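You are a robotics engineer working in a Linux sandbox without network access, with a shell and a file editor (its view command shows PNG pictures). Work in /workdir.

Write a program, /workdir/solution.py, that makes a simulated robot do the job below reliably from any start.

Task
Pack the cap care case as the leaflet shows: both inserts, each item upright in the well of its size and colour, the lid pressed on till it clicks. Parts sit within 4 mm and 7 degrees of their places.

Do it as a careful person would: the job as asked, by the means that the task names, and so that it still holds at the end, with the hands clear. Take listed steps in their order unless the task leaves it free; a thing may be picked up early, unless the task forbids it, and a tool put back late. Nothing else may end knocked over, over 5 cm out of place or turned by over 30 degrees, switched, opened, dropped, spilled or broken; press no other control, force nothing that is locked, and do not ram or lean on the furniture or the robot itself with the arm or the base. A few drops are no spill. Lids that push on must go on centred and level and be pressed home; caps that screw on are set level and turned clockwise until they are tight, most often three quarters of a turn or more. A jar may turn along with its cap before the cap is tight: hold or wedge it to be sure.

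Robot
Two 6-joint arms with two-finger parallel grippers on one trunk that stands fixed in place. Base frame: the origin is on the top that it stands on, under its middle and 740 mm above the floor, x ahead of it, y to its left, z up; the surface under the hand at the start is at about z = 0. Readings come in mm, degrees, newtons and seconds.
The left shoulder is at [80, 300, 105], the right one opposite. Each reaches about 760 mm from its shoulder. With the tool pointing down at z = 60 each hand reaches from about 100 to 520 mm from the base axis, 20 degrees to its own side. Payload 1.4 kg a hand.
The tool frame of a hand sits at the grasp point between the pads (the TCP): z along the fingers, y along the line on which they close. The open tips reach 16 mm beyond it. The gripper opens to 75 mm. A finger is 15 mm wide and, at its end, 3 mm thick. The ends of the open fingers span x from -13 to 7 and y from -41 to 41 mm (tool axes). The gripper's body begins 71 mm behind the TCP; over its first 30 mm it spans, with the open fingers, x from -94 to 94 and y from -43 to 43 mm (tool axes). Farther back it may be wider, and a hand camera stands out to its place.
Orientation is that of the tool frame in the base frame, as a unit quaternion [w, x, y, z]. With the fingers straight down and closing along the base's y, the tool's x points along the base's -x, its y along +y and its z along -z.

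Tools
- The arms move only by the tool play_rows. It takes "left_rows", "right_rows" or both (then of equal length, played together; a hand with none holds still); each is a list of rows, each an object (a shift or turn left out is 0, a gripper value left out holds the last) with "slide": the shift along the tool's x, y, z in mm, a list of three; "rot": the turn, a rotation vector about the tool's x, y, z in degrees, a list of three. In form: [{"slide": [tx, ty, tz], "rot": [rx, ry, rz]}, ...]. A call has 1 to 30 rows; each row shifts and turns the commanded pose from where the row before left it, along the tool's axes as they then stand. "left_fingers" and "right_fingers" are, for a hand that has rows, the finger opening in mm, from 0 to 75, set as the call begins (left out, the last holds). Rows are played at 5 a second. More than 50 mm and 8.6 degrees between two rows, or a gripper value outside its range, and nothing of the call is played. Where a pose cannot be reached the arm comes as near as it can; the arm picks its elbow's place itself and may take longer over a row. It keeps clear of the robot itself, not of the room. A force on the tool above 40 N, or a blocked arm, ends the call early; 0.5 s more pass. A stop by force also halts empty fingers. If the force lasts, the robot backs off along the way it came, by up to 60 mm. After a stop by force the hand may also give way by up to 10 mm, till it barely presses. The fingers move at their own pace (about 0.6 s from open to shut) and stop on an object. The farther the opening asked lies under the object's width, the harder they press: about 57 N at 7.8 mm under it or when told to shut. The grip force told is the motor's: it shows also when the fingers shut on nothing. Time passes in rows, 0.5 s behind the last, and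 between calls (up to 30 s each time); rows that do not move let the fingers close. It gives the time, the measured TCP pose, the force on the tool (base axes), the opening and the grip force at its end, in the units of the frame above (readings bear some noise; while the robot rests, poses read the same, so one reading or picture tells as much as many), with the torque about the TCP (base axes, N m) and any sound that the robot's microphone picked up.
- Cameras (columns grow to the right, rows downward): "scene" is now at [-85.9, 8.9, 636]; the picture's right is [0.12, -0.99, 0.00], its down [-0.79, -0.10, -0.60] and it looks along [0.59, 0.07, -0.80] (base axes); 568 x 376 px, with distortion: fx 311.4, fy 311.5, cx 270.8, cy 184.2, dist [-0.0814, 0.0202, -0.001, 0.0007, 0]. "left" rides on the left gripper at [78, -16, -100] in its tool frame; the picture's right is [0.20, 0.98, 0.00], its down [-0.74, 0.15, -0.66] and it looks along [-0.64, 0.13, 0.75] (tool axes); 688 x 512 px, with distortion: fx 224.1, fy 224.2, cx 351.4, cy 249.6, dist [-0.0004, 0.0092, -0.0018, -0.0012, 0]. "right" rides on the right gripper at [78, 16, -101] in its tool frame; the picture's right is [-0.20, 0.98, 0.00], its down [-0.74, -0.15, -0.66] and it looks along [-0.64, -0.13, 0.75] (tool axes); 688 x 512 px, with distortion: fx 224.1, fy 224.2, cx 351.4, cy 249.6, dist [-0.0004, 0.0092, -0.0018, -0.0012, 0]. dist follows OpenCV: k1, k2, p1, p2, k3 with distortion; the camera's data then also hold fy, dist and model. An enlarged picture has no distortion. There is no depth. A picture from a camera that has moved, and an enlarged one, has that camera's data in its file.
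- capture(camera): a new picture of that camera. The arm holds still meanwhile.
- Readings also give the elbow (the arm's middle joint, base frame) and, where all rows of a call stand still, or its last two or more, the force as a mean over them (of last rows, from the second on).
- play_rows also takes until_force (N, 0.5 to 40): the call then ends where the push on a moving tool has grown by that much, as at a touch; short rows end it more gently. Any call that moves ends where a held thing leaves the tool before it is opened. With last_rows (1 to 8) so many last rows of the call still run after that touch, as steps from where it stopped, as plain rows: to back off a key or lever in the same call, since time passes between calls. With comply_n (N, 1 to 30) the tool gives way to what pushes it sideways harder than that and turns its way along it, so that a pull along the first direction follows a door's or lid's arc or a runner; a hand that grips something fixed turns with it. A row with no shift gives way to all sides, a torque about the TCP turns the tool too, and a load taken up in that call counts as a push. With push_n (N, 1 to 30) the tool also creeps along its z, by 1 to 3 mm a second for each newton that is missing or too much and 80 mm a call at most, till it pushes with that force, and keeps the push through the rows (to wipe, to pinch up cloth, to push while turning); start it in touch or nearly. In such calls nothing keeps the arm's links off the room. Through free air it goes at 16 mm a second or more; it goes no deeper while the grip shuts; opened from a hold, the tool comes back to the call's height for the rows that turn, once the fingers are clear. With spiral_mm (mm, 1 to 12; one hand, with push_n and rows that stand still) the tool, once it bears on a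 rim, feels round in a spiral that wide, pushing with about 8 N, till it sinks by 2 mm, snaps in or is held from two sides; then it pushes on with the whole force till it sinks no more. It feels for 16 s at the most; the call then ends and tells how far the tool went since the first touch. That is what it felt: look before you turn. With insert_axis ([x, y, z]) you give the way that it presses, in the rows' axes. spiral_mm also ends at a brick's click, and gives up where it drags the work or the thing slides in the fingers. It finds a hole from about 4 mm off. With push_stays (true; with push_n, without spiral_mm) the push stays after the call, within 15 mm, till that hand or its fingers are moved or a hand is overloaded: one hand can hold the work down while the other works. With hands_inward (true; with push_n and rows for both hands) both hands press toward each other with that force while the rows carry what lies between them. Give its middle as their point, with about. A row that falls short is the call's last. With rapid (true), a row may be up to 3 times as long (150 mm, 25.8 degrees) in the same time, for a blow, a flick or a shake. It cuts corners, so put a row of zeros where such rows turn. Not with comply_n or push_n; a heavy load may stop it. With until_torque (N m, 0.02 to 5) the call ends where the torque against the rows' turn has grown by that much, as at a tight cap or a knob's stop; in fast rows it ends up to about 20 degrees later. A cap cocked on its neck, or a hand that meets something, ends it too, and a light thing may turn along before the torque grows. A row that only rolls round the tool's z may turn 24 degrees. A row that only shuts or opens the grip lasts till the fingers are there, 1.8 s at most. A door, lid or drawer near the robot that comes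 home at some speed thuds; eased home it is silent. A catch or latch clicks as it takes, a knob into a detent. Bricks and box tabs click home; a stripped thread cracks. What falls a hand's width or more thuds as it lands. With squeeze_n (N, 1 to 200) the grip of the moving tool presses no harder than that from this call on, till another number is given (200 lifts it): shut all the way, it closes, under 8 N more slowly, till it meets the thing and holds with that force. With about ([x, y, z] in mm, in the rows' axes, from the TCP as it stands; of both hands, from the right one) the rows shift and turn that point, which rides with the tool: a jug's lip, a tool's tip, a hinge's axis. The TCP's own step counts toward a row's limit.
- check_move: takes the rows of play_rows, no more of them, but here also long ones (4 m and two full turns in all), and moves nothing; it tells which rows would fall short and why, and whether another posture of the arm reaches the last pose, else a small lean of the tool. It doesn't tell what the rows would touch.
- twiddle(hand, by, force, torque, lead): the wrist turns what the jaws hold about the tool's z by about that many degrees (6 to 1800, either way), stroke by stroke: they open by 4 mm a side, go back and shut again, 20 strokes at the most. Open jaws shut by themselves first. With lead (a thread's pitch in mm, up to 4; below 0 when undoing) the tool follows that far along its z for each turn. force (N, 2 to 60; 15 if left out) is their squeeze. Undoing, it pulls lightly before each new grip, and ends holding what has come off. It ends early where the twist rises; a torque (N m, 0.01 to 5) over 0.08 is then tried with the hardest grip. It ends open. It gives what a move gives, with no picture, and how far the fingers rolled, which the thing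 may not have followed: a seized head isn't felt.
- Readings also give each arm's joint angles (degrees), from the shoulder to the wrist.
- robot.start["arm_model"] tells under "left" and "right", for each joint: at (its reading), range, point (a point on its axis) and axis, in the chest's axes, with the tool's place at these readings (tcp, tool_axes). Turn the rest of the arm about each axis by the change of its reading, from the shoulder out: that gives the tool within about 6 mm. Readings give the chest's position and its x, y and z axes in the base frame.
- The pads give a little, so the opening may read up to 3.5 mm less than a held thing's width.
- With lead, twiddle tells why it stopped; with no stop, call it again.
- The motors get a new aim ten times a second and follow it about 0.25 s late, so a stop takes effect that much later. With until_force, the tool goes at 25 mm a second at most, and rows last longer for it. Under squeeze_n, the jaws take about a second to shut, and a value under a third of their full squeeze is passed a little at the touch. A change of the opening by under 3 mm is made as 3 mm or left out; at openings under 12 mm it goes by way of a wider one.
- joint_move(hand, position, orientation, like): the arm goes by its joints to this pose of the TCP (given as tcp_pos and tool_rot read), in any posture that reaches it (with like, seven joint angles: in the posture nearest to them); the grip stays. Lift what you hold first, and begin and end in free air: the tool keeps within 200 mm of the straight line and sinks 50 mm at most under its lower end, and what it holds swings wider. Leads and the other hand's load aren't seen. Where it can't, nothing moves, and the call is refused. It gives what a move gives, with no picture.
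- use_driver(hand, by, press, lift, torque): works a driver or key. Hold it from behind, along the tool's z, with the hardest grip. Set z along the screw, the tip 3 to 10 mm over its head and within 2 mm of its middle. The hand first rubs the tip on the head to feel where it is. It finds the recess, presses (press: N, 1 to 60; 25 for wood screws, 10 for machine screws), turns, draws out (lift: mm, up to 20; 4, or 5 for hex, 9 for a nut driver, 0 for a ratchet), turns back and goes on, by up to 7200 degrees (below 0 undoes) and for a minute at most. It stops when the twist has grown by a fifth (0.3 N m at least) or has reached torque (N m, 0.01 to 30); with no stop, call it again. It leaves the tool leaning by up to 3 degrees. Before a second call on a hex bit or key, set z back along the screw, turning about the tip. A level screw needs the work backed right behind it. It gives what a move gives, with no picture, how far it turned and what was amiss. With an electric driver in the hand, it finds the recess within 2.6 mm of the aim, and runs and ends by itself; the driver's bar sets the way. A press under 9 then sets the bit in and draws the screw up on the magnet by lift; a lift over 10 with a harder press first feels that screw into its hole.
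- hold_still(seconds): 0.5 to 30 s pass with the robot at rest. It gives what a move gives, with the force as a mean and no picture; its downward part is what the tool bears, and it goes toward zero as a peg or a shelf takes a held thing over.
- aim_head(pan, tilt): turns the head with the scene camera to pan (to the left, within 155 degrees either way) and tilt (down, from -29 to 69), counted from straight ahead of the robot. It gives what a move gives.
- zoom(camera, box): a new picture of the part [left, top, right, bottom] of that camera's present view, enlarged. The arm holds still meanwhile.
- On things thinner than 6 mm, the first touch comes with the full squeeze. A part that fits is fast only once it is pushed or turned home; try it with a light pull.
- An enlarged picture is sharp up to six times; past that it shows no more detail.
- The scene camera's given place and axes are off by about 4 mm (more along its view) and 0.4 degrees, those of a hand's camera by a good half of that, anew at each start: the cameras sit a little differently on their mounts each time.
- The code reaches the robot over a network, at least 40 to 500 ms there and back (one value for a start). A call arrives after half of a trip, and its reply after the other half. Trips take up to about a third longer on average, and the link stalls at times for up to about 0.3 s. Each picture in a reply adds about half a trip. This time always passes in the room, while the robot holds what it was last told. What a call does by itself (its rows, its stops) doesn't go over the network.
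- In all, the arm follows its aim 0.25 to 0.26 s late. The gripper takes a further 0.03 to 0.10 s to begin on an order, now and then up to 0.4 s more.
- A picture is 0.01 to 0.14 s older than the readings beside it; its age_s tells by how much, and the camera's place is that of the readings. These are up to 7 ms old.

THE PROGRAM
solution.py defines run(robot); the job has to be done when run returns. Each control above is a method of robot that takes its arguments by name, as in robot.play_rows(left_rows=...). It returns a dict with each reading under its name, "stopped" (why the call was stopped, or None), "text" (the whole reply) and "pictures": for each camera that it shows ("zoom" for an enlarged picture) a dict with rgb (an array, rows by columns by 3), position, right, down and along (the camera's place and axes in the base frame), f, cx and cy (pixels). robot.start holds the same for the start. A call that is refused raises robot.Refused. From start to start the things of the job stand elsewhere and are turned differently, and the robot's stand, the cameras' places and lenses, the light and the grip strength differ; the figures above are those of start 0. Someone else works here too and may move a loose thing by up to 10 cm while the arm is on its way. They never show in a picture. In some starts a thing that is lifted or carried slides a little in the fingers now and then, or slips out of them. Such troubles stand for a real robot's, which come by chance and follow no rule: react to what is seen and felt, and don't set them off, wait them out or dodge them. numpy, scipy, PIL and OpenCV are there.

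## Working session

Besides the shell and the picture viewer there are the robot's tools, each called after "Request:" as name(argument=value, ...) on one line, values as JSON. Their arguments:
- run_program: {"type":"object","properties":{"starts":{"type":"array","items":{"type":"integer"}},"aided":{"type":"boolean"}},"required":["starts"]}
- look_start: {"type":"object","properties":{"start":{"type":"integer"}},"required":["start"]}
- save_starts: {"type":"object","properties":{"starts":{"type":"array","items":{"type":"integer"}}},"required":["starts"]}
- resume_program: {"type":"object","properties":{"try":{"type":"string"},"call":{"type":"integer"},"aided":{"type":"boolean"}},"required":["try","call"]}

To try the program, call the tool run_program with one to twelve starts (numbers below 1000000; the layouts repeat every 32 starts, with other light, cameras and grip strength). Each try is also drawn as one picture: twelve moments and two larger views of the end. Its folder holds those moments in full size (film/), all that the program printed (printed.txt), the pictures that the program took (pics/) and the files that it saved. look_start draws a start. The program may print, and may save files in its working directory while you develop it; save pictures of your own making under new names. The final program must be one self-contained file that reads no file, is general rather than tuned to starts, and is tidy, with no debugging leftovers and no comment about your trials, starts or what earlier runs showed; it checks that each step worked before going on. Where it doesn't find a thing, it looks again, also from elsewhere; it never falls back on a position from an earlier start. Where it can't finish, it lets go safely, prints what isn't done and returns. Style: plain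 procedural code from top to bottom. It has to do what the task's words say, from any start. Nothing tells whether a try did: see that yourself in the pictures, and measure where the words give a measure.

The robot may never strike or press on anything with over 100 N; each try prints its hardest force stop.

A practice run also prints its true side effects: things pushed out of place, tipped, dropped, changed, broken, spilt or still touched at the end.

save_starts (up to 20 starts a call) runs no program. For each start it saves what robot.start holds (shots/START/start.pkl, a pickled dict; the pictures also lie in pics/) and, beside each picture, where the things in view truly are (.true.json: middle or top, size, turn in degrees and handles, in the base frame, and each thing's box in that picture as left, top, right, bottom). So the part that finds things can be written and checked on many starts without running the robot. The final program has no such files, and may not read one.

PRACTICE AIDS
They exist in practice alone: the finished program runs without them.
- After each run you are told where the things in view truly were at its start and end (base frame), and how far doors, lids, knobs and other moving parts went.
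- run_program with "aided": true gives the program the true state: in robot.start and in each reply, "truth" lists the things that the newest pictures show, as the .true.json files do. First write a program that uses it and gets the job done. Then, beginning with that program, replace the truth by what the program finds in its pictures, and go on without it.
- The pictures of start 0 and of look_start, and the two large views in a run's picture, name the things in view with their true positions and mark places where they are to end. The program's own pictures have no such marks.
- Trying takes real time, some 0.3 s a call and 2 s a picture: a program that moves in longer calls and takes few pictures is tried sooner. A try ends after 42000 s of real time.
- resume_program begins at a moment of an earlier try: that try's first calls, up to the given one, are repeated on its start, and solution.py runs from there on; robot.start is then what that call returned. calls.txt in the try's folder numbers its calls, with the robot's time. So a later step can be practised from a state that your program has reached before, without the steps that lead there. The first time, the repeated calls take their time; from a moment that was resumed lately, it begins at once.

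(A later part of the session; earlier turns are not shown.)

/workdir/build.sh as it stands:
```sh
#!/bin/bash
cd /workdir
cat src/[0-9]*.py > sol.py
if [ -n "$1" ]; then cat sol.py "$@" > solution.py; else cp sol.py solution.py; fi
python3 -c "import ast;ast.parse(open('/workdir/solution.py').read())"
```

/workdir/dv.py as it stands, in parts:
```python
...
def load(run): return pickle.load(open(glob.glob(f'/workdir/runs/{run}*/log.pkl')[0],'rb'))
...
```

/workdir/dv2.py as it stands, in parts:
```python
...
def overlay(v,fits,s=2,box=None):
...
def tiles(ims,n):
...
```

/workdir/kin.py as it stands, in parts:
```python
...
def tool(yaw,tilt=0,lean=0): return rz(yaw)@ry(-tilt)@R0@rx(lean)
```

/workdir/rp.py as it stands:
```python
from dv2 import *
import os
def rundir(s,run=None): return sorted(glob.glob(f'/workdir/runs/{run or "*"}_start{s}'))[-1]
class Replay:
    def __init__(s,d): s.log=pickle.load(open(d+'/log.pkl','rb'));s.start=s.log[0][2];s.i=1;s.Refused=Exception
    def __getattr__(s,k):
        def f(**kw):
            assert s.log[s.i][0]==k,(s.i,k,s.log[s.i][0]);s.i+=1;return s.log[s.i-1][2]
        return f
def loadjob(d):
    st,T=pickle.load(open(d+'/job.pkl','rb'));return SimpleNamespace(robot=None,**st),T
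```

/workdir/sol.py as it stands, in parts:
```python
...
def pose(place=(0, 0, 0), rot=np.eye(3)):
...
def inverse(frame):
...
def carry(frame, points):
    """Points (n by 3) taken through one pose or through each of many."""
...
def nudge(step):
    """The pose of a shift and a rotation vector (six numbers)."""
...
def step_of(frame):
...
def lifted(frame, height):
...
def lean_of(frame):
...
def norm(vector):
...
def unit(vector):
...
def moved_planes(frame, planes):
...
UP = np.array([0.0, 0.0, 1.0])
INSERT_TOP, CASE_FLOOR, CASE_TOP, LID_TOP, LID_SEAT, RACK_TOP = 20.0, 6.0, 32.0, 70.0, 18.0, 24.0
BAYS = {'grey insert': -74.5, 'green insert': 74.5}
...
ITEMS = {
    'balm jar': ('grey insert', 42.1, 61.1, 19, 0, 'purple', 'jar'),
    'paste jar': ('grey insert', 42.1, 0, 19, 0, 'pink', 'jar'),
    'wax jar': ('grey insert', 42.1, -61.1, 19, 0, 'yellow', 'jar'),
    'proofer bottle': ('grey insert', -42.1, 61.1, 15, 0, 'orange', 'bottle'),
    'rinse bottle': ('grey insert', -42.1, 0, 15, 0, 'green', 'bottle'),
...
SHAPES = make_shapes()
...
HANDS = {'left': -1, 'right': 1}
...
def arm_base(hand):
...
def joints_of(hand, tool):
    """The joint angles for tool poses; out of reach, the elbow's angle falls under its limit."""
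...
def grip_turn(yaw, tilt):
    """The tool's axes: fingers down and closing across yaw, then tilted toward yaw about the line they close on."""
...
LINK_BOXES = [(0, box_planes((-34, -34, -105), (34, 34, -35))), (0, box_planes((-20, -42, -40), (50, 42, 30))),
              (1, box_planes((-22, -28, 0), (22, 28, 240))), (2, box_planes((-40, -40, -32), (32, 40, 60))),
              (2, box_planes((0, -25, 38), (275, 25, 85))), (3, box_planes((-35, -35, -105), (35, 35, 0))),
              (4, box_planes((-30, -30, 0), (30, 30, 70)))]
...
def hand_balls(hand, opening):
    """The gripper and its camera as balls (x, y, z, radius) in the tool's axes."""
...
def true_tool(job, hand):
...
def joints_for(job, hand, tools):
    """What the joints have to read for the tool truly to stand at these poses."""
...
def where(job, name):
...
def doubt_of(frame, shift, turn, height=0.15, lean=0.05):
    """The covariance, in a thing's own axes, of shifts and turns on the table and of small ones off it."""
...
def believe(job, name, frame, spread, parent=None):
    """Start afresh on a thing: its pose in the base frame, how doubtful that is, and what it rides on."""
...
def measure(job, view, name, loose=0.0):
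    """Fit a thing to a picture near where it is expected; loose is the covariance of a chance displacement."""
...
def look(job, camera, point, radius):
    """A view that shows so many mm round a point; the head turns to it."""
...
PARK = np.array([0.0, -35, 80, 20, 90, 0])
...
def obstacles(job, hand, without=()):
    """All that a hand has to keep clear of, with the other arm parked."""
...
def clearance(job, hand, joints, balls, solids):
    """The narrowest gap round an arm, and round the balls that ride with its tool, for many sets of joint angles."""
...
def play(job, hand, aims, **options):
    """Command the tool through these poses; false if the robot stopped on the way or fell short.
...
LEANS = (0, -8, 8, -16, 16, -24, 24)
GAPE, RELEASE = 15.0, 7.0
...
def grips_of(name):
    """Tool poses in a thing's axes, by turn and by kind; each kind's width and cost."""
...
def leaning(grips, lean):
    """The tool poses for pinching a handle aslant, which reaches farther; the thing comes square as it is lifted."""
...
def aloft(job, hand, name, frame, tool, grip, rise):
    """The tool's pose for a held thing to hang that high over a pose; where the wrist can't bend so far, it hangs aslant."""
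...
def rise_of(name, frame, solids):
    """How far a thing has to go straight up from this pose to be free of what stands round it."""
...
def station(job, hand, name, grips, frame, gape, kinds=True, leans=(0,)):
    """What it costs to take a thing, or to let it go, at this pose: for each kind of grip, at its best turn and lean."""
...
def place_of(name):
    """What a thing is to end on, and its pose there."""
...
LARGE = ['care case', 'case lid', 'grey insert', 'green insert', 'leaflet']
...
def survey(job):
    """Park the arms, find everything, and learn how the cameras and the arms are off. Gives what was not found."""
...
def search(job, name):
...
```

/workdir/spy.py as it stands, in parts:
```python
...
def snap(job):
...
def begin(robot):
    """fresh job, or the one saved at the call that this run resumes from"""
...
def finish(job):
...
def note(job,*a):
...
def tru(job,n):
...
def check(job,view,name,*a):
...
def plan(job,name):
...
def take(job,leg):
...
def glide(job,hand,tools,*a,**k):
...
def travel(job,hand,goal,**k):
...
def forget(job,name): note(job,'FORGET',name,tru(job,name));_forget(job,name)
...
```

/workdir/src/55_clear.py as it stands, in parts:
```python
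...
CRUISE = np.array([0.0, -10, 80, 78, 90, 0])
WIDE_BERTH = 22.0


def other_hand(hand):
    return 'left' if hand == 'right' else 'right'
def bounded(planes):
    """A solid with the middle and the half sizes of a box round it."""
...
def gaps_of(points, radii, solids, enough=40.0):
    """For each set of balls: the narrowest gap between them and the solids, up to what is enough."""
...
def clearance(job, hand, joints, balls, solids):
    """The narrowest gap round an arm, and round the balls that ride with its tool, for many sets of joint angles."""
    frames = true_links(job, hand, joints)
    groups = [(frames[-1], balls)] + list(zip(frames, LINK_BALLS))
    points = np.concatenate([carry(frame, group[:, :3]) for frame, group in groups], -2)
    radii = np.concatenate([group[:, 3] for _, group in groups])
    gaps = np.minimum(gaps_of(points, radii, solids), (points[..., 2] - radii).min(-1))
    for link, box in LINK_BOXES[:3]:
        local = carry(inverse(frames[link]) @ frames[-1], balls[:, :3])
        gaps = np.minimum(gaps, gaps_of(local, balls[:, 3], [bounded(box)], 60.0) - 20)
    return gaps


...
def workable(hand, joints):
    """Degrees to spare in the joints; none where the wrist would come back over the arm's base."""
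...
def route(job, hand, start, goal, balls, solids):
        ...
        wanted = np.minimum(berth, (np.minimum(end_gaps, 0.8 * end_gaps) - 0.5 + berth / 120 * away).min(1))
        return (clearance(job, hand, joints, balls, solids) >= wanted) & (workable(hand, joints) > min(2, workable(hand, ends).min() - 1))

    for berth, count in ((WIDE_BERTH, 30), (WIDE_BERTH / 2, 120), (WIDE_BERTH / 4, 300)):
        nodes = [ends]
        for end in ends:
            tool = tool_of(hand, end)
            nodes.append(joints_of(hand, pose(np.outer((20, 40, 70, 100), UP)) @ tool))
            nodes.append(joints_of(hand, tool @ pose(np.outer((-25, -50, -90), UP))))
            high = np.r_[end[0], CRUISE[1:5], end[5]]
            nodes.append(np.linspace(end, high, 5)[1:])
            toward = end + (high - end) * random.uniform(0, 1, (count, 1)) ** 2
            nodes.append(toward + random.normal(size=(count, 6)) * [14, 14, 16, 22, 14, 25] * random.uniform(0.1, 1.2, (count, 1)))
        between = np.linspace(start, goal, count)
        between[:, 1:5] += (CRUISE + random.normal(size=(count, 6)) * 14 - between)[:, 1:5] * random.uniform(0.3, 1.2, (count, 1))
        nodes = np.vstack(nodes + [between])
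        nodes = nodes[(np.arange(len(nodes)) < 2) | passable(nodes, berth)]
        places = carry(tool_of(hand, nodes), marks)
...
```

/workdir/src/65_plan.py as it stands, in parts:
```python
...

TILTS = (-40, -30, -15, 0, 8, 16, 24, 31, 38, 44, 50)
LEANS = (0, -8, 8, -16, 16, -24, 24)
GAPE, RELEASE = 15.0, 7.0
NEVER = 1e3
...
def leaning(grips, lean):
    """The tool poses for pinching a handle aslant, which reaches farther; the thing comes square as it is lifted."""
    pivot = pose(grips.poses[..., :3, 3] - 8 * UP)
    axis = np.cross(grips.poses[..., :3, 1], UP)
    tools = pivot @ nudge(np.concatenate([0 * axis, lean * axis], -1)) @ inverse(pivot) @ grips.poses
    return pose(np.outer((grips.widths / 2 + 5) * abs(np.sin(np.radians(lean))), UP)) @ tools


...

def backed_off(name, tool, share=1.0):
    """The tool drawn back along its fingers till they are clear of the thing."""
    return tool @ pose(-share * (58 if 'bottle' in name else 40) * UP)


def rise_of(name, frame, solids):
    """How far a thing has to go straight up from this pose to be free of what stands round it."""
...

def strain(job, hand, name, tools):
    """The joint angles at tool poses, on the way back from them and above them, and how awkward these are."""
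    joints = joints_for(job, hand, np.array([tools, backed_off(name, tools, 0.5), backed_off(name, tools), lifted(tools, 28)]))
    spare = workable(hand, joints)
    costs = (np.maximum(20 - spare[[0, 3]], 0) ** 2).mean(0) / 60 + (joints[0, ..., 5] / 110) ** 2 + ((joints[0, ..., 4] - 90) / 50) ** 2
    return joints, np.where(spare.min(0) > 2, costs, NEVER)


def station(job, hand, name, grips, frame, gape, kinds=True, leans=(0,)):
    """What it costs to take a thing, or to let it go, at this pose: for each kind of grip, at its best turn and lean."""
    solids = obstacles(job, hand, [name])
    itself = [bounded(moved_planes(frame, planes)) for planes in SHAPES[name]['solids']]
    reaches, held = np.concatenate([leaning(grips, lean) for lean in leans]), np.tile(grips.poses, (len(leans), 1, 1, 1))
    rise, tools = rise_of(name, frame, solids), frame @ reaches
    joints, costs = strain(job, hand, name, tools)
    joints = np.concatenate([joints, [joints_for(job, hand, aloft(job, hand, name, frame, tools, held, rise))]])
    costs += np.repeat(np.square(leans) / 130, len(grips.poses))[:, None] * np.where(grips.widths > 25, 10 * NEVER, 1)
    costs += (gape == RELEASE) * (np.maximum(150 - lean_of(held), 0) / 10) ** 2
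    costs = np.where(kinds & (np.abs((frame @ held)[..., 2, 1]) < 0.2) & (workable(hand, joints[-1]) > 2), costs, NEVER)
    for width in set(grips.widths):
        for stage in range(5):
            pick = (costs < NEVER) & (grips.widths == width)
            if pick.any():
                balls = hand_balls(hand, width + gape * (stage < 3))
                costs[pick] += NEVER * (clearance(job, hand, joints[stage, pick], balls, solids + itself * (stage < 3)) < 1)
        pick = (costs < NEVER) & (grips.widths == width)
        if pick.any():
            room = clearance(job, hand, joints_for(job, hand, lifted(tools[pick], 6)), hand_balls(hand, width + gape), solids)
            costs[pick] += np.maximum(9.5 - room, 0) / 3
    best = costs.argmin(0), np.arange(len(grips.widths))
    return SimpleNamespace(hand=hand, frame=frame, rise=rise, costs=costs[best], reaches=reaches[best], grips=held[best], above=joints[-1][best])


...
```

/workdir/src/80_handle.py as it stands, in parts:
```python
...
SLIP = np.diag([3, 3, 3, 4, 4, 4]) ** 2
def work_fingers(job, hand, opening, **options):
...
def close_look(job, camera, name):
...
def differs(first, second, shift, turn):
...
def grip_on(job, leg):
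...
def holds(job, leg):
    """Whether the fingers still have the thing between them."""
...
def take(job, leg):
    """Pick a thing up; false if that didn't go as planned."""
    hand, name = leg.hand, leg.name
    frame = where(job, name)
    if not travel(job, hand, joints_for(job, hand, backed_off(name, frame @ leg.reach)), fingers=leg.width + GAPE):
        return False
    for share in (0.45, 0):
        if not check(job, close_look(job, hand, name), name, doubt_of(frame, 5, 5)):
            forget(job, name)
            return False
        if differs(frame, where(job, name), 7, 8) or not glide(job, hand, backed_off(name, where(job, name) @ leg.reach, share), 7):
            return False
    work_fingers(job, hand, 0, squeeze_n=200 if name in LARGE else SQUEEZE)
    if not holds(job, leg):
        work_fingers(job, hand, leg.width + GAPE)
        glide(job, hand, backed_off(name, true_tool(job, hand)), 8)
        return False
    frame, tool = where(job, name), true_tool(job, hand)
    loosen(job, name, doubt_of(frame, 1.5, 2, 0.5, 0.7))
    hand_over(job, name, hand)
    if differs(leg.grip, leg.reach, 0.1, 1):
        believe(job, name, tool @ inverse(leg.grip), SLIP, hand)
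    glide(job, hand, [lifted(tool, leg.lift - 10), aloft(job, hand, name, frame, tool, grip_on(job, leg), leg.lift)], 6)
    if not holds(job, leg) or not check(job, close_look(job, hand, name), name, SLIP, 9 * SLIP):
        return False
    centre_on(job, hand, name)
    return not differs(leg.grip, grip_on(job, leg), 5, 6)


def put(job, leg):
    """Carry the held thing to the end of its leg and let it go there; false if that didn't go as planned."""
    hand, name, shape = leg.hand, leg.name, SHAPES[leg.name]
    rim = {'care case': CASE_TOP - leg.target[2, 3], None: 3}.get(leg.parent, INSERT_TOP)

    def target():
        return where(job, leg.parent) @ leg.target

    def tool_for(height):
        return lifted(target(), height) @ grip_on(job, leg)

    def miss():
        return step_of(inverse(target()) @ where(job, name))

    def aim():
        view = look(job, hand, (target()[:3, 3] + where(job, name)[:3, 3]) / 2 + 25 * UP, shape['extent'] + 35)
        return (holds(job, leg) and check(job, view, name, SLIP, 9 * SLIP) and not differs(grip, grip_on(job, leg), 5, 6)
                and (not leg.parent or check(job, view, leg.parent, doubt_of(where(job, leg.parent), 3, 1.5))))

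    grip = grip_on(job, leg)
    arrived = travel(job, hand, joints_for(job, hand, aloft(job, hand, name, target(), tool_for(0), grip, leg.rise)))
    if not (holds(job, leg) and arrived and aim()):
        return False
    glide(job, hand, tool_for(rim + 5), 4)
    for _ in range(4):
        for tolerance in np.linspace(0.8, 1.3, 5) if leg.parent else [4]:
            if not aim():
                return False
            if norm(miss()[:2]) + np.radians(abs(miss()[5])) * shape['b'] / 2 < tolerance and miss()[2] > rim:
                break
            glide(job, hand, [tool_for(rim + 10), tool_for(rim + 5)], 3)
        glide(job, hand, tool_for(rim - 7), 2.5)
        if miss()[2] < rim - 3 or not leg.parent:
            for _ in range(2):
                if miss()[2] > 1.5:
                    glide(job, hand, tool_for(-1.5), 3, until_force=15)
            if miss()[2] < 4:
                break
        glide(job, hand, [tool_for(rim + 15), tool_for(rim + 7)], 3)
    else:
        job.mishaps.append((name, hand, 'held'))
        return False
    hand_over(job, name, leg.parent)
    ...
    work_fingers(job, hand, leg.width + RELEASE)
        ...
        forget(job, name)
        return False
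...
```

```bash
cd /workdir; cat > ed.py <<'E'
def sub(f,a,b):
    f='/workdir/src/'+f;s=open(f).read();assert s.count(a)==1,(f,s.count(a),a);open(f,'w').write(s.replace(a,b))
def redef(f,name,new):
    """replace a top-level def"""
    import re
    f='/workdir/src/'+f;s=open(f).read();i=s.index('\ndef '+name+'(')+1
    m=re.search(r'\n\n\n(?=\S)|\n*\Z',s[i:]);open(f,'w').write(s[:i]+new.strip('\n')+s[i+m.start():])
E
python3 - <<'E'
from ed import *
sub('55_clear.py','''    for link, box in LINK_BOXES[:3]:
        local = carry(inverse(frames[link]) @ frames[-1], balls[:, :3])
        gaps = np.minimum(gaps, gaps_of(local, balls[:, 3], [bounded(box)], 60.0) - 20)
''','''    for link, low, high, radius in OWN_BODY:
        local = carry(inverse(frames[link]) @ frames[-1], balls[:, :3])
        gaps = np.minimum(gaps, (norm(local - np.clip(local, low, high)) - np.minimum(balls[:, 3], 9)).min(-1) - radius)
''')
sub('55_clear.py','''WIDE_BERTH = 22.0
''','''WIDE_BERTH = 22.0
# What a hand keeps off on its own arm: the link, the ends of a rod in it, and the rod's radius.
OWN_BODY = [(0, (0, 0, -105), (0, 0, -35), 58), (1, (0, -15, 0), (0, 15, 0), 41), (1, (0, 0, 0), (0, 0, 264), 45)]
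''')
sub('55_clear.py','''            nodes.append(joints_of(hand, tool @ pose(np.outer((-25, -50, -90), UP))))
''','''            nodes.append(joints_of(hand, tool @ pose(np.outer((-25, -50, -90), UP))))
''')
sub('65_plan.py','LEANS = (0, -8, 8, -16, 16, -24, 24)','LEANS = (0, -8, 8, -16, 16, -24, 24, -32, 32)')
sub('65_plan.py','TILTS = (-40, -30, -15, 0,','TILTS = (-38, -30, -22, -12, 0,')
redef('65_plan.py','backed_off','''
def backed_off(name, tool, share=1.0):
    """The tool drawn up, square to the line on which the fingers close, till they are clear of the thing."""
    across = tool[..., :3, 1]
    return pose(share * (58 if 'bottle' in name else 40 if name in ITEMS else 33) * unit(UP - across * across[..., 2:])) @ tool
''')
redef('65_plan.py','strain','''
def strain(job, hand, name, tools):
    """The joint angles at tool poses and on the way back from them, and how awkward these are."""
    joints = joints_for(job, hand, np.array([backed_off(name, tools, share) for share in (0, 0.5, 1)]))
    spare = workable(hand, joints)
    costs = (np.maximum(20 - spare[:2], 0) ** 2).mean(0) / 60 + (joints[0, ..., 5] / 110) ** 2 + ((joints[0, ..., 4] - 90) / 50) ** 2
    return joints, np.where(spare.min(0) > 2, costs, NEVER)
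''')
sub('65_plan.py','''    costs += (gape == RELEASE) * (np.maximum(150 - lean_of(held), 0) / 10) ** 2
    costs = np.where(kinds & (np.abs((frame @ held)[..., 2, 1]) < 0.2) & (workable(hand, joints[-1]) > 2), costs, NEVER)
''','''    if gape == RELEASE:
        costs += (np.maximum(150 - lean_of(held), 0) / 10) ** 2
    else:
        costs += NEVER * (np.abs((frame @ held)[..., 2, 1]) > 0.2)
    costs = np.where(kinds & (workable(hand, joints[-1]) > 2), costs, NEVER)
''')
sub('65_plan.py','for stage in range(5):','for stage in range(4):')
E
./build.sh; export OMP_NUM_THREADS=1; (python3 h8.py $(seq 32 47) > /tmp/a.txt 2>&1 &) ; timeout 570 python3 h8.py $(seq 48 63) > /tmp/b.txt 2>&1; sleep 8; cat /tmp/a.txt /tmp/b.txt | cut -c1-260
```

```text
32 0 12s grey :Br t24 c0.8 | case :l t8 L24 c5.6
33 1 9s case :l t38 L8 c3.1
34 2 10s case :l t24 L8 c2.5
35 3 89s grey :r t8 L8 c0.8 | green:r t31 L8 c1.3 | case :Rl t24 L8 c1.5
36 4 15s case :l t31 L8 c3.1
37 5 18s 
38 6 24s grey :r t38 c5.2 | case :l t31 L24 c6.1
39 7 30s 
40 8 8s green:r t31 L8 c1.5
41 9 36s suede:r t44 c5.6 | case :l t24 L8 c1.3
42 10 11s green:Br t24 c4.1 | grey :Rr t24 c1.2 | case :l t31 L16 c3.5
48 16 23s grey :Br t24 c0.9 | green:Rr t31 c1.1 | case :l t38 L16 c4.7
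49 17 10s green:r t38 L8 c2.3
50 18 14s grey :Rr t31 c0.6 | FAIL case lid [[0, 0], [36, 13]] at [549. 635.] 121
51 19 46s case :l t16 L8 c1.1
52 20 9s green:r t31 L8 c1.3 | case :l t44 L8 c5.4
53 21 22s grey :r t31 L8 c1.2 | green:r t44 L24 c8.3 | case :Rl t8 L8 c1.2
54 22 10s green:r t31 L8 c1.4 | stain:r t44 c5.7 | case :l t31 L16 c3.8
55 23 11s 
56 24 10s green:r t38 L16 c3.8 | case :Rl t-0 L8 c2.4
57 25 9s grey :r t31 L8 c1.3 | green:r t44 L16 c5.5 | case :Rl t24 c0.9
58 26 9s green:r t31 L8 c1.6
59 27 51s grey :Rr t16 c0.1 | case :l t24 L8 c1.7
60 28 11s stain:Rr t-38 c6.1
61 29 11s case :l t24 L8 c1.2
62 30 15s green:Rr t31 c0.6 | grey :Rr t24 c0.4 | stain:Rr t-0 c0.6 | felt :Rr t16 c2.4 | lint :Rr t-12 c1.6 | case :l t31 L8 c3.2
63 31 9s case :l t16 L8 c4.2
```

```bash
cd /workdir; tail -n +12 /tmp/a.txt | cut -c1-200; python3 - <<'E'
from ed import *
sub('65_plan.py','LEANS = (0, -8, 8, -16, 16, -24, 24, -32, 32)','LEANS = (0, -8, 8, -16, 16, -24, 24, -32, 32, -40, 40)')
E
./build.sh; OMP_NUM_THREADS=1 python3 h8.py 50 | tail -3
```

```text
43 11 17s green:Rr t44 L8 c4.4
black fabric pen right tilt 16 lean 0 w 14 cost 0.1 green insert 33.0 33.0 0.6
red fabric pen right tilt 16 lean 0 w 14 cost 0.1 green insert 33.0 33.0 0.5
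50 18 13s FAIL case lid [[0, 0], [36, 13]] at [549. 635.] 121
```

```bash
cd /workdir; cat > t3.py <<'E'
from h8 import *
job,T=loadjob(rundir(50,'01[567]'));job.mishaps=[];n='case lid'
for m in list(BAYS)+list(ITEMS): p,l=place_of(m);believe(job,m,where(job,p)@l,np.eye(6),p)
g=grips_of(n);fr=where(job,n);h='left';S=obstacles(job,h,[n]);it=[bounded(moved_planes(fr,p)) for p in SHAPES[n]['solids']]
for lean in(-24,-32,-40):
    t=(fr@leaning(g,lean))[0,5];J,c=strain(job,h,n,t[None]);ja=joints_for(job,h,aloft(job,h,n,fr,t,g.poses[0,5],22.))
    print(lean,t[:3,3],workable(h,J[:,0]),workable(h,ja),clearance(job,h,J[:,0],hand_balls(h,35),it),clearance(job,h,J[:,0],hand_balls(h,50),it))
E
OMP_NUM_THREADS=1 python3 t3.py; tail -n +12 /tmp/a.txt | cut -c1-200
```

```text
-24 [546.2  633.03  95.87] [-131.4  -131.65 -132.32] 27.59952066561212 [40. 40. 40.] [40. 40. 40.]
-32 [545.35 632.53  97.2 ] [25.44 26.84 27.83] 33.12711708755874 [ 0.17  8.91 17.66] [-2.55 11.44 24.02]
-40 [544.57 632.07  98.23] [35.37 35.48 35.59] 35.94757542511317 [-2.26  8.34 18.95] [-3.29  9.35 21.99]
43 11 17s green:Rr t44 L8 c4.4
44 12 27s green:Rr t44 L16 c5.7 | grey :Rr t16 L16 c2.9 | case :Rl t-0 L16 c2.9
```

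```bash
cd /workdir; python3 - <<'E'
from ed import *
sub('65_plan.py',', -32, 32, -40, 40)',', -32, 32)')
sub('65_plan.py','(grips.widths / 2 + 5) * abs(np.sin(np.radians(lean)))','(grips.widths / 2 + 4 + abs(lean) / 9) * abs(np.sin(np.radians(lean)))')
sub('65_plan.py','''    """The tool poses for pinching a handle aslant, which reaches farther; the thing comes square as it is lifted."""''','''    """The tool poses for pinching a handle aslant, which reaches farther; the thing may come square as it is lifted."""''')
E
./build.sh; OMP_NUM_THREADS=1 python3 h8.py 50 | tail -3;  tail -n +14 /tmp/a.txt | cut -c1-200
```

```text
black fabric pen right tilt 16 lean 0 w 14 cost 0.1 green insert 33.0 33.0 0.6
red fabric pen right tilt 16 lean 0 w 14 cost 0.1 green insert 33.0 33.0 0.5
50 18 13s FAIL case lid [[0, 0], [36, 13]] at [549. 635.] 121
45 13 36s green:Rr t44 L16 c5.4 | case :Rl t8 L16 c2.8
```

```bash
cd /workdir; cat >> t3.py <<'E'
print(rise_of(n,fr,S))
for lean in(-32,):
  for k in(4,5,6):
    t=(fr@leaning(g,lean))[0,k];J,c=strain(job,h,n,t[None]);ja=joints_for(job,h,aloft(job,h,n,fr,t,g.poses[0,k],22.))
    print(c,clearance(job,h,J[:,0],hand_balls(h,35),S+it),clearance(job,h,ja[None],hand_balls(h,20),S))
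print(station(job,h,n,g,fr,GAPE,leans=LEANS).costs)
E
OMP_NUM_THREADS=1 python3 t3.py
```

```text
-24 [546.2  633.03  96.55] [-131.62 -131.89 -132.57] 27.599517482486995 [40. 40. 40.] [40. 40. 40.]
-32 [545.35 632.53  98.55] [25.03 26.43 27.39] 33.12711708755874 [ 0.17  8.91 17.66] [-1.19 12.8  24.02]
-40 [544.57 632.07 100.45] [35.37 35.48 35.59] 35.94757542511317 [-2.26  8.34 18.95] [-1.08 11.56 24.2 ]
22.0
[0.54] [ 0.6   9.35 18.09] [40.]
[0.57] [ 0.17  8.91 17.66] [40.]
[0.66] [-0.09  8.65 17.4 ] [40.]
[1000. 1000. 1000. 1000. 1000. 1000. 1000. 1000. 1000. 1000. 1000. 1000. 1000. 1000. 1000. 1000. 1000. 1000. 1000. 1000. 1000. 1000. 1000. 1000. 1000. 1000. 1000. 1000.
 1000. 1000. 1000. 1000. 1000. 1000. 1000. 1000.]
```

```bash
cd /workdir; python3 - <<'E'
from ed import *
sub('65_plan.py','pivot = pose(grips.poses[..., :3, 3] - 8 * UP)','pivot = pose(grips.poses[..., :3, 3] - 15 * UP)')
sub('65_plan.py','(grips.widths / 2 + 4 + abs(lean) / 9) * abs(np.sin(np.radians(lean)))','(grips.widths / 2 + 6.5) * abs(np.sin(np.radians(lean)))')
E
./build.sh; OMP_NUM_THREADS=1 python3 h8.py 50 | tail -3;  tail -n +15 /tmp/a.txt | cut -c1-200
```

```text
red fabric pen right tilt 16 lean 0 w 14 cost 0.1 green insert 33.0 33.0 0.4
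case lid left tilt 16 lean 32 w 20 cost 9.2 care case 22.0 67.0 2.3
50 18 14s 
46 14 12s case :Rl t24 L8 c2.6
47 15 18s green:r t50 L8 c7.4
```

```bash
cd /workdir; python3 - <<'E'
from ed import *
sub('80_handle.py','''    if differs(leg.grip, leg.reach, 0.1, 1):
        believe(job, name, tool @ inverse(leg.grip), SLIP, hand)
    glide(job, hand, [lifted(tool, leg.lift - 10), aloft(job, hand, name, frame, tool, grip_on(job, leg), leg.lift)], 6)
''','''    grip, swing = grip_on(job, leg), step_of(leg.reach @ inverse(leg.grip)) / 2
    if norm(swing) > 1:
        grip = leg.grip
        believe(job, name, frame @ nudge(swing), SLIP / 4 + np.outer(swing, swing), hand)
    glide(job, hand, [lifted(tool, leg.lift - 10), aloft(job, hand, name, frame, tool, grip, leg.lift)], 6)
''')
redef('80_handle.py','put','''
def put(job, leg):
    """Carry the held thing to the end of its leg and let it go there; false if that didn't go as planned."""
    hand, name, shape = leg.hand, leg.name, SHAPES[leg.name]
    rim = {'care case': CASE_TOP - leg.target[2, 3], None: 3}.get(leg.parent, INSERT_TOP)

    def target():
        return where(job, leg.parent) @ leg.target

    def tool_for(height):
        return lifted(target(), height) @ grip_on(job, leg)

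    def miss():
        return step_of(inverse(target()) @ where(job, name))

    def aim(both):
        """See the thing and what it is to go into from the hand, and from the head too if need be."""
        unseen = {name, leg.parent} - {None}
        for camera in (hand, 'scene'):
            if camera == hand or unseen or both:
                view = look(job, camera, (target()[:3, 3] + where(job, name)[:3, 3]) / 2 + 25 * UP, shape['extent'] + 35)
                if not holds(job, leg):
                    return False
                if check(job, view, name, SLIP, 9 * SLIP):
                    unseen.discard(name)
                if leg.parent and check(job, view, leg.parent, doubt_of(where(job, leg.parent), 3, 1.5)):
                    unseen.discard(leg.parent)
        return not unseen and not differs(grip, grip_on(job, leg), 5, 6)

    grip, wary = grip_on(job, leg), name in LARGE or not leg.parent
    arrived = travel(job, hand, joints_for(job, hand, aloft(job, hand, name, target(), tool_for(0), grip, leg.rise)))
    if not (holds(job, leg) and arrived and aim(wary)):
        return False
    glide(job, hand, tool_for(rim + 5), 4)
    for attempt in range(4):
        for count, tolerance in enumerate(np.linspace(0.8, 1.3, 5) if leg.parent else [4]):
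            if not aim(count == 0 and (wary or attempt > 0)):
                return False
            if norm(miss()[:2]) + np.radians(abs(miss()[5])) * shape['b'] / 2 < tolerance and miss()[2] > rim:
                break
            glide(job, hand, [tool_for(rim + 10), tool_for(rim + 5)], 3)
        glide(job, hand, tool_for(rim - 7), 2.5)
        if miss()[2] < rim - 3 or not leg.parent:
            for _ in range(2):
                if miss()[2] > 1.5:
                    glide(job, hand, tool_for(-1.5), 3, until_force=15)
            if miss()[2] < (8 if name == 'case lid' or not leg.parent else 4):
                break
        glide(job, hand, [tool_for(rim + 15), tool_for(rim + 7)], 3)
    else:
        job.mishaps.append((name, hand, 'held'))
        return False
    believe(job, name, target(), doubt_of(target(), *((0.7, 1) if leg.parent else (3, 2))), leg.parent)
    work_fingers(job, hand, leg.width + RELEASE)
    glide(job, hand, backed_off(name, true_tool(job, hand)), 8)
    if not check(job, close_look(job, hand, name), name, SLIP):
        forget(job, name)
        return False
    return True
''')
E
cat > e18.py <<'E'
def run(robot):
    job,res=begin(robot)
    try:
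        if not res: print('missing',survey(job));snap(job)
        n='case lid'
        if job.parents.get(n)!='care case':
            job.now=n
            for _ in range(4):
                leg=plan(job,n)
                if leg is None: break
                if (job.parents[n] in HANDS or take(job,leg)) and put(job,leg) and leg.parent: break
                if n not in job.frames and not search(job,n): return
            snap(job)
        if job.parents.get(n)!='care case': return
        top=carry(where(job,n),[94*UP])[0]
        hand=min(HANDS,key=lambda h:abs(norm((top-arm_base(h))[:2])-300))
        tw=top-arm_base(hand);turn=grip_turn(np.degrees(np.arctan2(tw[1],tw[0])),11);tool=pose(top-turn@[7,0,16],turn)
        travel(job,hand,joints_for(job,hand,lifted(tool,22)))
        work_fingers(job,hand,0,squeeze_n=200)
        note(job,'lid',(inverse(where(job,'care case'))@where(job,n))[:3,3],tru(job,n))
        glide(job,hand,lifted(tool,-2),3)
        for k in range(14):
            job.aims[hand]=job.aims[hand] if k==0 else A
            A=lifted(job.aims[hand],-4)
            play(job,hand,[lifted(A,2),A,A,A])
            note(job,'press',4*k+4,step_of(inverse(tool)@true_tool(job,hand)),job.reply[hand+'_ft_force'],job.reply['text'][-150:].replace('\n','/') if 'click' in job.reply['text'] else '')
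            if job.reply['stopped'] or 'click' in job.reply['text']: break
        job.aims[hand]=A
        play(job,hand,[lifted(A,z) for z in np.linspace(0,4*k+30,8)])
        for cam in(hand,'scene'):
            v=close_look(job,cam,n);check(job,v,'care case',SLIP/4);check(job,v,n,SLIP)
            note(job,'lid',step_of(inverse(where(job,'care case'))@where(job,n)),tru(job,n),job.robot.truth.get(n))
        travel(job,hand,PARK)
    finally: finish(job)
E
./build.sh spy.py e18.py
```

```text
(no output)
```

Request:
run_program(starts=[64,82,84,69], aided=true)

```text
start 64: the program ran to its end; ended at 160 s after 70 calls; force stops 0; side effects: none; picture: runs/031_start64/film.png
truly, at the start (base frame, mm): care case middle [349.0, 182.0, 16.0], turned -91.0 degrees; grey insert middle [533.0, -165.0, 21.0], turned -93.0 degrees; wash bottle middle [171.0, 244.0, 39.0], turned 99.0 degrees; rinse bottle middle [493.0, 334.0, 39.0], turned -136.0 degrees; proofer bottle middle [239.0, 504.0, 39.0], turned -73.0 degrees; wax jar middle [324.0, 600.0, 22.0], turned 83.0 degrees; balm jar middle [329.0, 396.0, 22.0], turned 19.0 degrees; green insert middle [548.0, -349.0, 21.0], turned -90.0 degrees; red fabric pen middle [342.0, -100.0, 44.0], turned -79.0 degrees; black fabric pen middle [351.0, -144.0, 44.0], turned -79.0 degrees; purple fabric pen middle [360.0, -188.0, 44.0], turned -79.0 degrees; teal fabric pen middle [369.0, -232.0, 44.0], turned -79.0 degrees; suede eraser middle [154.0, 67.0, 22.0], turned -112.0 degrees; sweatband tape middle [150.0, -108.0, 21.0], turned 87.0 degrees; felt brush middle [188.0, -297.0, 22.0], turned 178.0 degrees; stain soap middle [142.0, -205.0, 22.0], turned 37.0 degrees
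truly, at the end (base frame, mm): care case middle [349.0, 182.0, 16.0], turned -91.0 degrees; grey insert middle [533.0, -165.0, 21.0], turned -93.0 degrees; wash bottle middle [171.0, 244.0, 39.0], turned 99.0 degrees; rinse bottle middle [493.0, 334.0, 39.0], turned -136.0 degrees; proofer bottle middle [239.0, 504.0, 39.0], turned -73.0 degrees; wax jar middle [324.0, 600.0, 22.0], turned 83.0 degrees; paste jar middle [186.0, 387.0, 22.0], turned 6.0 degrees; balm jar middle [329.0, 396.0, 22.0], turned 19.0 degrees; green insert middle [548.0, -349.0, 21.0], turned -90.0 degrees; red fabric pen middle [342.0, -100.0, 44.0], turned -79.0 degrees; black fabric pen middle [351.0, -144.0, 44.0], turned -79.0 degrees; purple fabric pen middle [360.0, -188.0, 44.0], turned -79.0 degrees; teal fabric pen middle [369.0, -232.0, 44.0], turned -79.0 degrees; suede eraser middle [154.0, 67.0, 22.0], turned -112.0 degrees; sweatband tape middle [150.0, -108.0, 21.0], turned 87.0 degrees; lint refill middle [244.0, -123.0, 30.0], turned -5.0 degrees
missing []

start 82: the program ran to its end; ended at 284 s after 90 calls; force stops 0; side effects: none; picture: runs/031_start82/film.png
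truly, at the start (base frame, mm): care case middle [320.0, 135.0, 16.0], turned -94.0 degrees; grey insert middle [602.0, -175.0, 21.0], turned 87.0 degrees; wash bottle middle [261.0, 398.0, 39.0], turned 36.0 degrees; rinse bottle middle [386.0, 344.0, 39.0], turned -85.0 degrees; proofer bottle middle [257.0, 499.0, 39.0], turned 124.0 degrees; wax jar middle [483.0, 107.0, 22.0], turned 69.0 degrees; paste jar middle [79.0, 465.0, 22.0], turned 114.0 degrees; balm jar middle [177.0, 532.0, 22.0], turned 128.0 degrees; green insert middle [510.0, -350.0, 21.0], turned -90.0 degrees; red fabric pen middle [296.0, -115.0, 44.0], turned -78.0 degrees; black fabric pen middle [305.0, -159.0, 44.0], turned -78.0 degrees; purple fabric pen middle [314.0, -203.0, 44.0], turned -78.0 degrees; teal fabric pen middle [324.0, -247.0, 44.0], turned -78.0 degrees; suede eraser middle [406.0, -78.0, 22.0], turned 85.0 degrees; sweatband tape middle [133.0, -96.0, 21.0], turned -59.0 degrees; felt brush middle [424.0, -203.0, 22.0], turned -27.0 degrees
truly, at the end (base frame, mm): care case middle [320.0, 135.0, 16.0], turned -94.0 degrees; grey insert middle [602.0, -175.0, 21.0], turned 87.0 degrees; wash bottle middle [261.0, 398.0, 39.0], turned 36.0 degrees; rinse bottle middle [386.0, 344.0, 39.0], turned -85.0 degrees; proofer bottle middle [257.0, 499.0, 39.0], turned 124.0 degrees; wax jar middle [483.0, 107.0, 22.0], turned 69.0 degrees; paste jar middle [79.0, 465.0, 22.0], turned 114.0 degrees; balm jar middle [177.0, 532.0, 22.0], turned 128.0 degrees; green insert middle [510.0, -350.0, 21.0], turned -90.0 degrees; red fabric pen middle [296.0, -115.0, 44.0], turned -78.0 degrees; black fabric pen middle [305.0, -159.0, 44.0], turned -78.0 degrees; purple fabric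 pen middle [314.0, -203.0, 44.0], turned -78.0 degrees; teal fabric pen middle [324.0, -247.0, 44.0], turned -78.0 degrees; suede eraser middle [406.0, -78.0, 22.0], turned 85.0 degrees; sweatband tape middle [133.0, -96.0, 21.0], turned -59.0 degrees; felt brush middle [424.0, -203.0, 22.0], turned -27.0 degrees
missing []

start 84: the program ran to its end; ended at 100 s after 51 calls; force stops 0; side effects: case lid is still touched; picture: runs/031_start84/film.png
truly, at the start (base frame, mm): care case middle [317.0, -187.0, 16.0], turned -92.0 degrees; grey insert middle [497.0, -476.0, 21.0], turned -92.0 degrees; wash bottle middle [148.0, 175.0, 39.0], turned 135.0 degrees; rinse bottle middle [296.0, 64.0, 39.0], turned -79.0 degrees; proofer bottle middle [214.0, 181.0, 39.0], turned 59.0 degrees; wax jar middle [483.0, -238.0, 22.0], turned 132.0 degrees; paste jar middle [158.0, 103.0, 22.0], turned -80.0 degrees; balm jar middle [417.0, 25.0, 22.0], turned 108.0 degrees; green insert middle [499.0, -639.0, 21.0], turned -90.0 degrees; red fabric pen middle [318.0, -429.0, 44.0], turned -98.0 degrees; black fabric pen middle [312.0, -474.0, 44.0], turned -98.0 degrees; purple fabric pen middle [305.0, -518.0, 44.0], turned -98.0 degrees; teal fabric pen middle [299.0, -563.0, 44.0], turned -98.0 degrees; suede eraser middle [286.0, -649.0, 22.0], turned -154.0 degrees; sweatband tape middle [157.0, -462.0, 21.0], turned -127.0 degrees; felt brush middle [108.0, -589.0, 22.0], turned 88.0 degrees
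truly, at the end (base frame, mm): care case middle [317.0, -187.0, 16.0], turned -92.0 degrees; grey insert middle [497.0, -476.0, 21.0], turned -92.0 degrees; wash bottle middle [148.0, 175.0, 39.0], turned 135.0 degrees; rinse bottle middle [296.0, 64.0, 39.0], turned -79.0 degrees; proofer bottle middle [214.0, 181.0, 39.0], turned 59.0 degrees; wax jar middle [483.0, -238.0, 22.0], turned 132.0 degrees; paste jar middle [158.0, 103.0, 22.0], turned -80.0 degrees; balm jar middle [417.0, 25.0, 22.0], turned 108.0 degrees; green insert middle [499.0, -639.0, 21.0], turned -90.0 degrees; red fabric pen middle [318.0, -429.0, 44.0], turned -98.0 degrees; black fabric pen middle [312.0, -474.0, 44.0], turned -98.0 degrees; purple fabric pen middle [305.0, -518.0, 44.0], turned -98.0 degrees; teal fabric pen middle [299.0, -563.0, 44.0], turned -98.0 degrees; suede eraser middle [286.0, -649.0, 22.0], turned -154.0 degrees; sweatband tape middle [157.0, -462.0, 21.0], turned -127.0 degrees; felt brush middle [108.0, -589.0, 22.0], turned 88.0 degrees
missing []

start 69: the program ran to its end; ended at 158 s after 64 calls; force stops 0; side effects: none; picture: runs/031_start69/film.png
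truly, at the start (base frame, mm): care case middle [328.0, 34.0, 16.0], turned -97.0 degrees; grey insert middle [596.0, -262.0, 21.0], turned -93.0 degrees; wash bottle middle [215.0, 326.0, 39.0], turned -62.0 degrees; rinse bottle middle [374.0, 276.0, 39.0], turned 28.0 degrees; proofer bottle middle [137.0, 233.0, 39.0], turned -68.0 degrees; wax jar middle [170.0, -25.0, 22.0], turned 106.0 degrees; paste jar middle [339.0, 529.0, 22.0], turned -23.0 degrees; balm jar middle [461.0, 250.0, 22.0], turned -93.0 degrees; green insert middle [593.0, -441.0, 21.0], turned -89.0 degrees; red fabric pen middle [319.0, -182.0, 44.0], turned -83.0 degrees; black fabric pen middle [324.0, -227.0, 44.0], turned -83.0 degrees; purple fabric pen middle [330.0, -271.0, 44.0], turned -83.0 degrees; teal fabric pen middle [335.0, -316.0, 44.0], turned -83.0 degrees; suede eraser middle [449.0, -312.0, 22.0], turned -74.0 degrees; sweatband tape middle [361.0, -409.0, 21.0], turned -37.0 degrees; felt brush middle [452.0, -190.0, 22.0], turned -101.0 degrees
truly, at the end (base frame, mm): care case middle [328.0, 34.0, 16.0], turned -97.0 degrees; grey insert middle [596.0, -262.0, 21.0], turned -93.0 degrees; wash bottle middle [215.0, 326.0, 39.0], turned -62.0 degrees; rinse bottle middle [374.0, 276.0, 39.0], turned 28.0 degrees; proofer bottle middle [137.0, 233.0, 39.0], turned -68.0 degrees; wax jar middle [170.0, -25.0, 22.0], turned 106.0 degrees; paste jar middle [339.0, 529.0, 22.0], turned -23.0 degrees; balm jar middle [461.0, 250.0, 22.0], turned -93.0 degrees; green insert middle [593.0, -441.0, 21.0], turned -89.0 degrees; red fabric pen middle [319.0, -182.0, 44.0], turned -83.0 degrees; black fabric pen middle [324.0, -227.0, 44.0], turned -83.0 degrees;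 purple fabric pen middle [330.0, -271.0, 44.0], turned -83.0 degrees; teal fabric pen middle [335.0, -316.0, 44.0], turned -83.0 degrees; suede eraser middle [449.0, -312.0, 22.0], turned -74.0 degrees; sweatband tape middle [361.0, -409.0, 21.0], turned -37.0 degrees; felt brush middle [452.0, -190.0, 22.0], turned -101.0 degrees
missing []
```

```bash
cd /workdir; cut -c1-190 runs/031_start69/notes.txt; for s in 64 82 84; do echo == $s; grep -v "  check\|  glide" runs/031_start$s/notes.txt | cut -c1-190; done
```

```text
[33] snap
[33] PLAN case lid left 7 tilt 24 lean 0 w 20 cost 0.7 care case [ 0. -0. 18.] 4s None [547.6 443.3   0.1]
[36]   check left case lid 0.67/0.7 0.67/0.7 [-0. -0. -0.  0.  0.  0.]
[37]   glide err [-3.1 -5.9 -4.   1.  -0.3  0.1]
[38]   check left case lid 0.58/0.7 0.57/0.7 [-0. -0. -0. -0. -0.  0.]
[39]   glide err [ -8.5  -5.7 -17.4   0.9  -1.5  -0. ]
[40] FORGET case lid None
[42]   glide err [14.8 -3.  23.4  1.5  3.6 -0.3]
[42] TAKE FAILED 35.1 None 
[45] PLAN case lid left 7 tilt 24 lean 0 w 20 cost 0.7 care case [ 0. -0. 18.] 4s None [547.6 443.2   0. ]
[47]   check left case lid 0.51/0.7 0.50/0.7 [-2.9 -0.4  0.   0.  -0.  -0. ]
[48]   glide err [ 0.1 -0.4 -1.3  0.3 -0.1 -0.1]
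[49]   CHECK FAILED left case lid 0.48/0.7 0.48/0.7 [0. 0. 0. 0. 0. 0.]
[49] FORGET case lid None
[49] TAKE FAILED 35.1 None 
[52] PLAN case lid left 7 tilt 24 lean 0 w 20 cost 0.7 care case [ 0.  0. 18.] 4s None [547.7 443.2   0. ]
[54]   check left case lid 0.52/0.7 0.52/0.7 [ 1.6  0.4  0.  -0.  -0.  -0. ]
[55]   glide err [ 0.4  0.  -0.3  0.   0.2  0. ]
[56]   CHECK FAILED left case lid 0.48/0.7 0.48/0.7 [0. 0. 0. 0. 0. 0.]
[56] FORGET case lid None
[56] TAKE FAILED 35.1 None 
[59] PLAN case lid left 7 tilt 24 lean 0 w 20 cost 0.7 care case [ 0.  0. 18.] 4s None [547.5 443.2   0. ]
[61]   CHECK FAILED left case lid 0.46/0.7 0.43/0.7 [0. 0. 0. 0. 0. 0.]
[61] FORGET case lid None
[61] TAKE FAILED 35.1 None 
[64] snap
== 64
[33] snap
[33] PLAN case lid left 4 tilt -0 lean 16 w 20 cost 5.2 care case [ 0.  0. 18.] 0s None [546.4 553.   -0.1]
[40] FORGET case lid None
[42] TAKE FAILED 35.4 None 
[45] PLAN case lid left 5 tilt 8 lean 16 w 20 cost 3.6 care case [ 0. -0. 18.] 1s None [543.5 551.5   0. ]
[49]   CHECK FAILED left case lid 0.43/0.7 0.48/0.7 [0. 0. 0. 0. 0. 0.]
[49] FORGET case lid None
[49] TAKE FAILED 35.4 None 
[52] PLAN case lid left 5 tilt 8 lean 16 w 20 cost 3.8 care case [ 0.  0. 18.] 1s None [543.5 551.7   0. ]
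[58] FORGET case lid None
[60] TAKE FAILED 35.1 None 
[63] PLAN case lid left 5 tilt 8 lean 16 w 20 cost 3.4 care case [-0.  0. 18.] 1s None [540.7 550.1   0. ]
[67]   CHECK FAILED left case lid 0.48/0.7 0.49/0.7 [0. 0. 0. 0. 0. 0.]
[67] FORGET case lid None
[67] TAKE FAILED 35.1 None 
[70] snap
== 82
[45] snap
[45] PLAN case lid left 3 tilt -12 lean 32 w 20 cost 10.0 care case [ 0.  0. 18.] 59s None [551.1 633.8   0.2]
[52] FORGET case lid None
[54] TAKE FAILED 35.2 None 
[57] PLAN case lid left 3 tilt -12 lean 32 w 20 cost 10.0 care case [ 0.  0. 18.] 57s None [551.1 634.    0. ]
[63] FORGET case lid None
[65] TAKE FAILED 34.6 None 
[68] PLAN case lid left 3 tilt -12 lean 32 w 20 cost 10.0 care case [ 0.  0. 18.] 58s None [553.8 636.8   0. ]
[74] FORGET case lid None
[76] TAKE FAILED 34.9 None 
[79] PLAN case lid left 3 tilt -12 lean 32 w 20 cost 10.1 care case [-0.  0. 18.] 59s None [556.6 638.4   0. ]
[85] FORGET case lid None
[87] TAKE FAILED 34.6 None 
[90] snap
== 84
[34] snap
[34] PLAN case lid left 9 tilt 38 lean 8 w 20 cost 3.5 care case [ 0.  0. 18.] 0s None [453.1 378.3   0.1]
[43]   CHECK FAILED left case lid 0.38/0.7 0.42/0.7 0.43/0.6 [0. 0. 0. 0. 0. 0.]
[43] TAKE FAILED 23.8 None [-0.8  0.9  0.8 -3.   0.1  2.5]
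[43] PLAN case lid left held tilt 38 lean 0 w 25 cost 0.8 care case [ 0. -0. 18.] 0s None [435.5 374.9  22.7]
[47]   CHECK FAILED scene care case 0.44/0.9 0.44/0.9 [0. 0. 0. 0. 0. 0.]
[47] PUT FAILED None [ 323.3 -174.6   41.2]
[47] PLAN case lid left held tilt 39 lean 0 w 25 cost 1.1 care case [ 0.  0. 18.] 0s None [ 323.3 -174.6   41.2]
[51]   CHECK FAILED scene care case 0.46/0.8 0.47/0.8 [0. 0. 0. 0. 0. 0.]
[51] PUT FAILED None [ 305.8 -181.4   48.9]
[51] NO PLAN case lid None [ 305.8 -181.4   48.9]
[51] snap
```

```bash
cd /workdir; cat > wk.py <<'E'
from rp import *
ims=[]
for f in sys.argv[1:]:
    st,v,n,a,t=pickle.load(open(glob.glob(f'runs/{f}*.pkl')[0],'rb'));job=SimpleNamespace(**st)
    v['tones']={};v['smooth']=cv2.GaussianBlur(v['image'],(0,0),.7)
    fit=measure(job,v,n,a[0]);im=overlay(v,[fit],1);ims.append(cv2.resize(im,(688,512)))
    print(f,n,fit and {k:round(float(fit[k]),2) for k in('support','colour','share')},t and (t['centre'],t['yaw'],t['tilt']))
cv2.imwrite('pics/m.png',tiles(ims,2)[...,::-1])
E
python3 wk.py 031_start69/weak38 031_start69/weak61 031_start84/weak43 031_start84/weak47; sed -n 34,43p runs/031_start69/calls.txt | cut -c1-250
```

```text
031_start69/weak38 case lid {'support': 0.71, 'colour': 0.34, 'share': 0.7} None
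031_start69/weak61 case lid {'support': 0.48, 'colour': 0.52, 'share': 0.72} None
031_start84/weak43 case lid {'support': 0.44, 'colour': 0.79, 'share': 0.66} None
031_start84/weak47 care case {'support': 0.63, 'colour': 0.17, 'share': 0.85} ([317.0, -187.0, 16.0], -92.0, 0)
34 85.2 s play_rows
35 89.9 s play_rows
36 90.2 s zoom
37 92.1 s play_rows
38 92.4 s zoom
39 94.3 s play_rows
40 95.5 s play_rows
41 96.7 s play_rows
42 98.5 s play_rows
43 103.2 s play_rows
```

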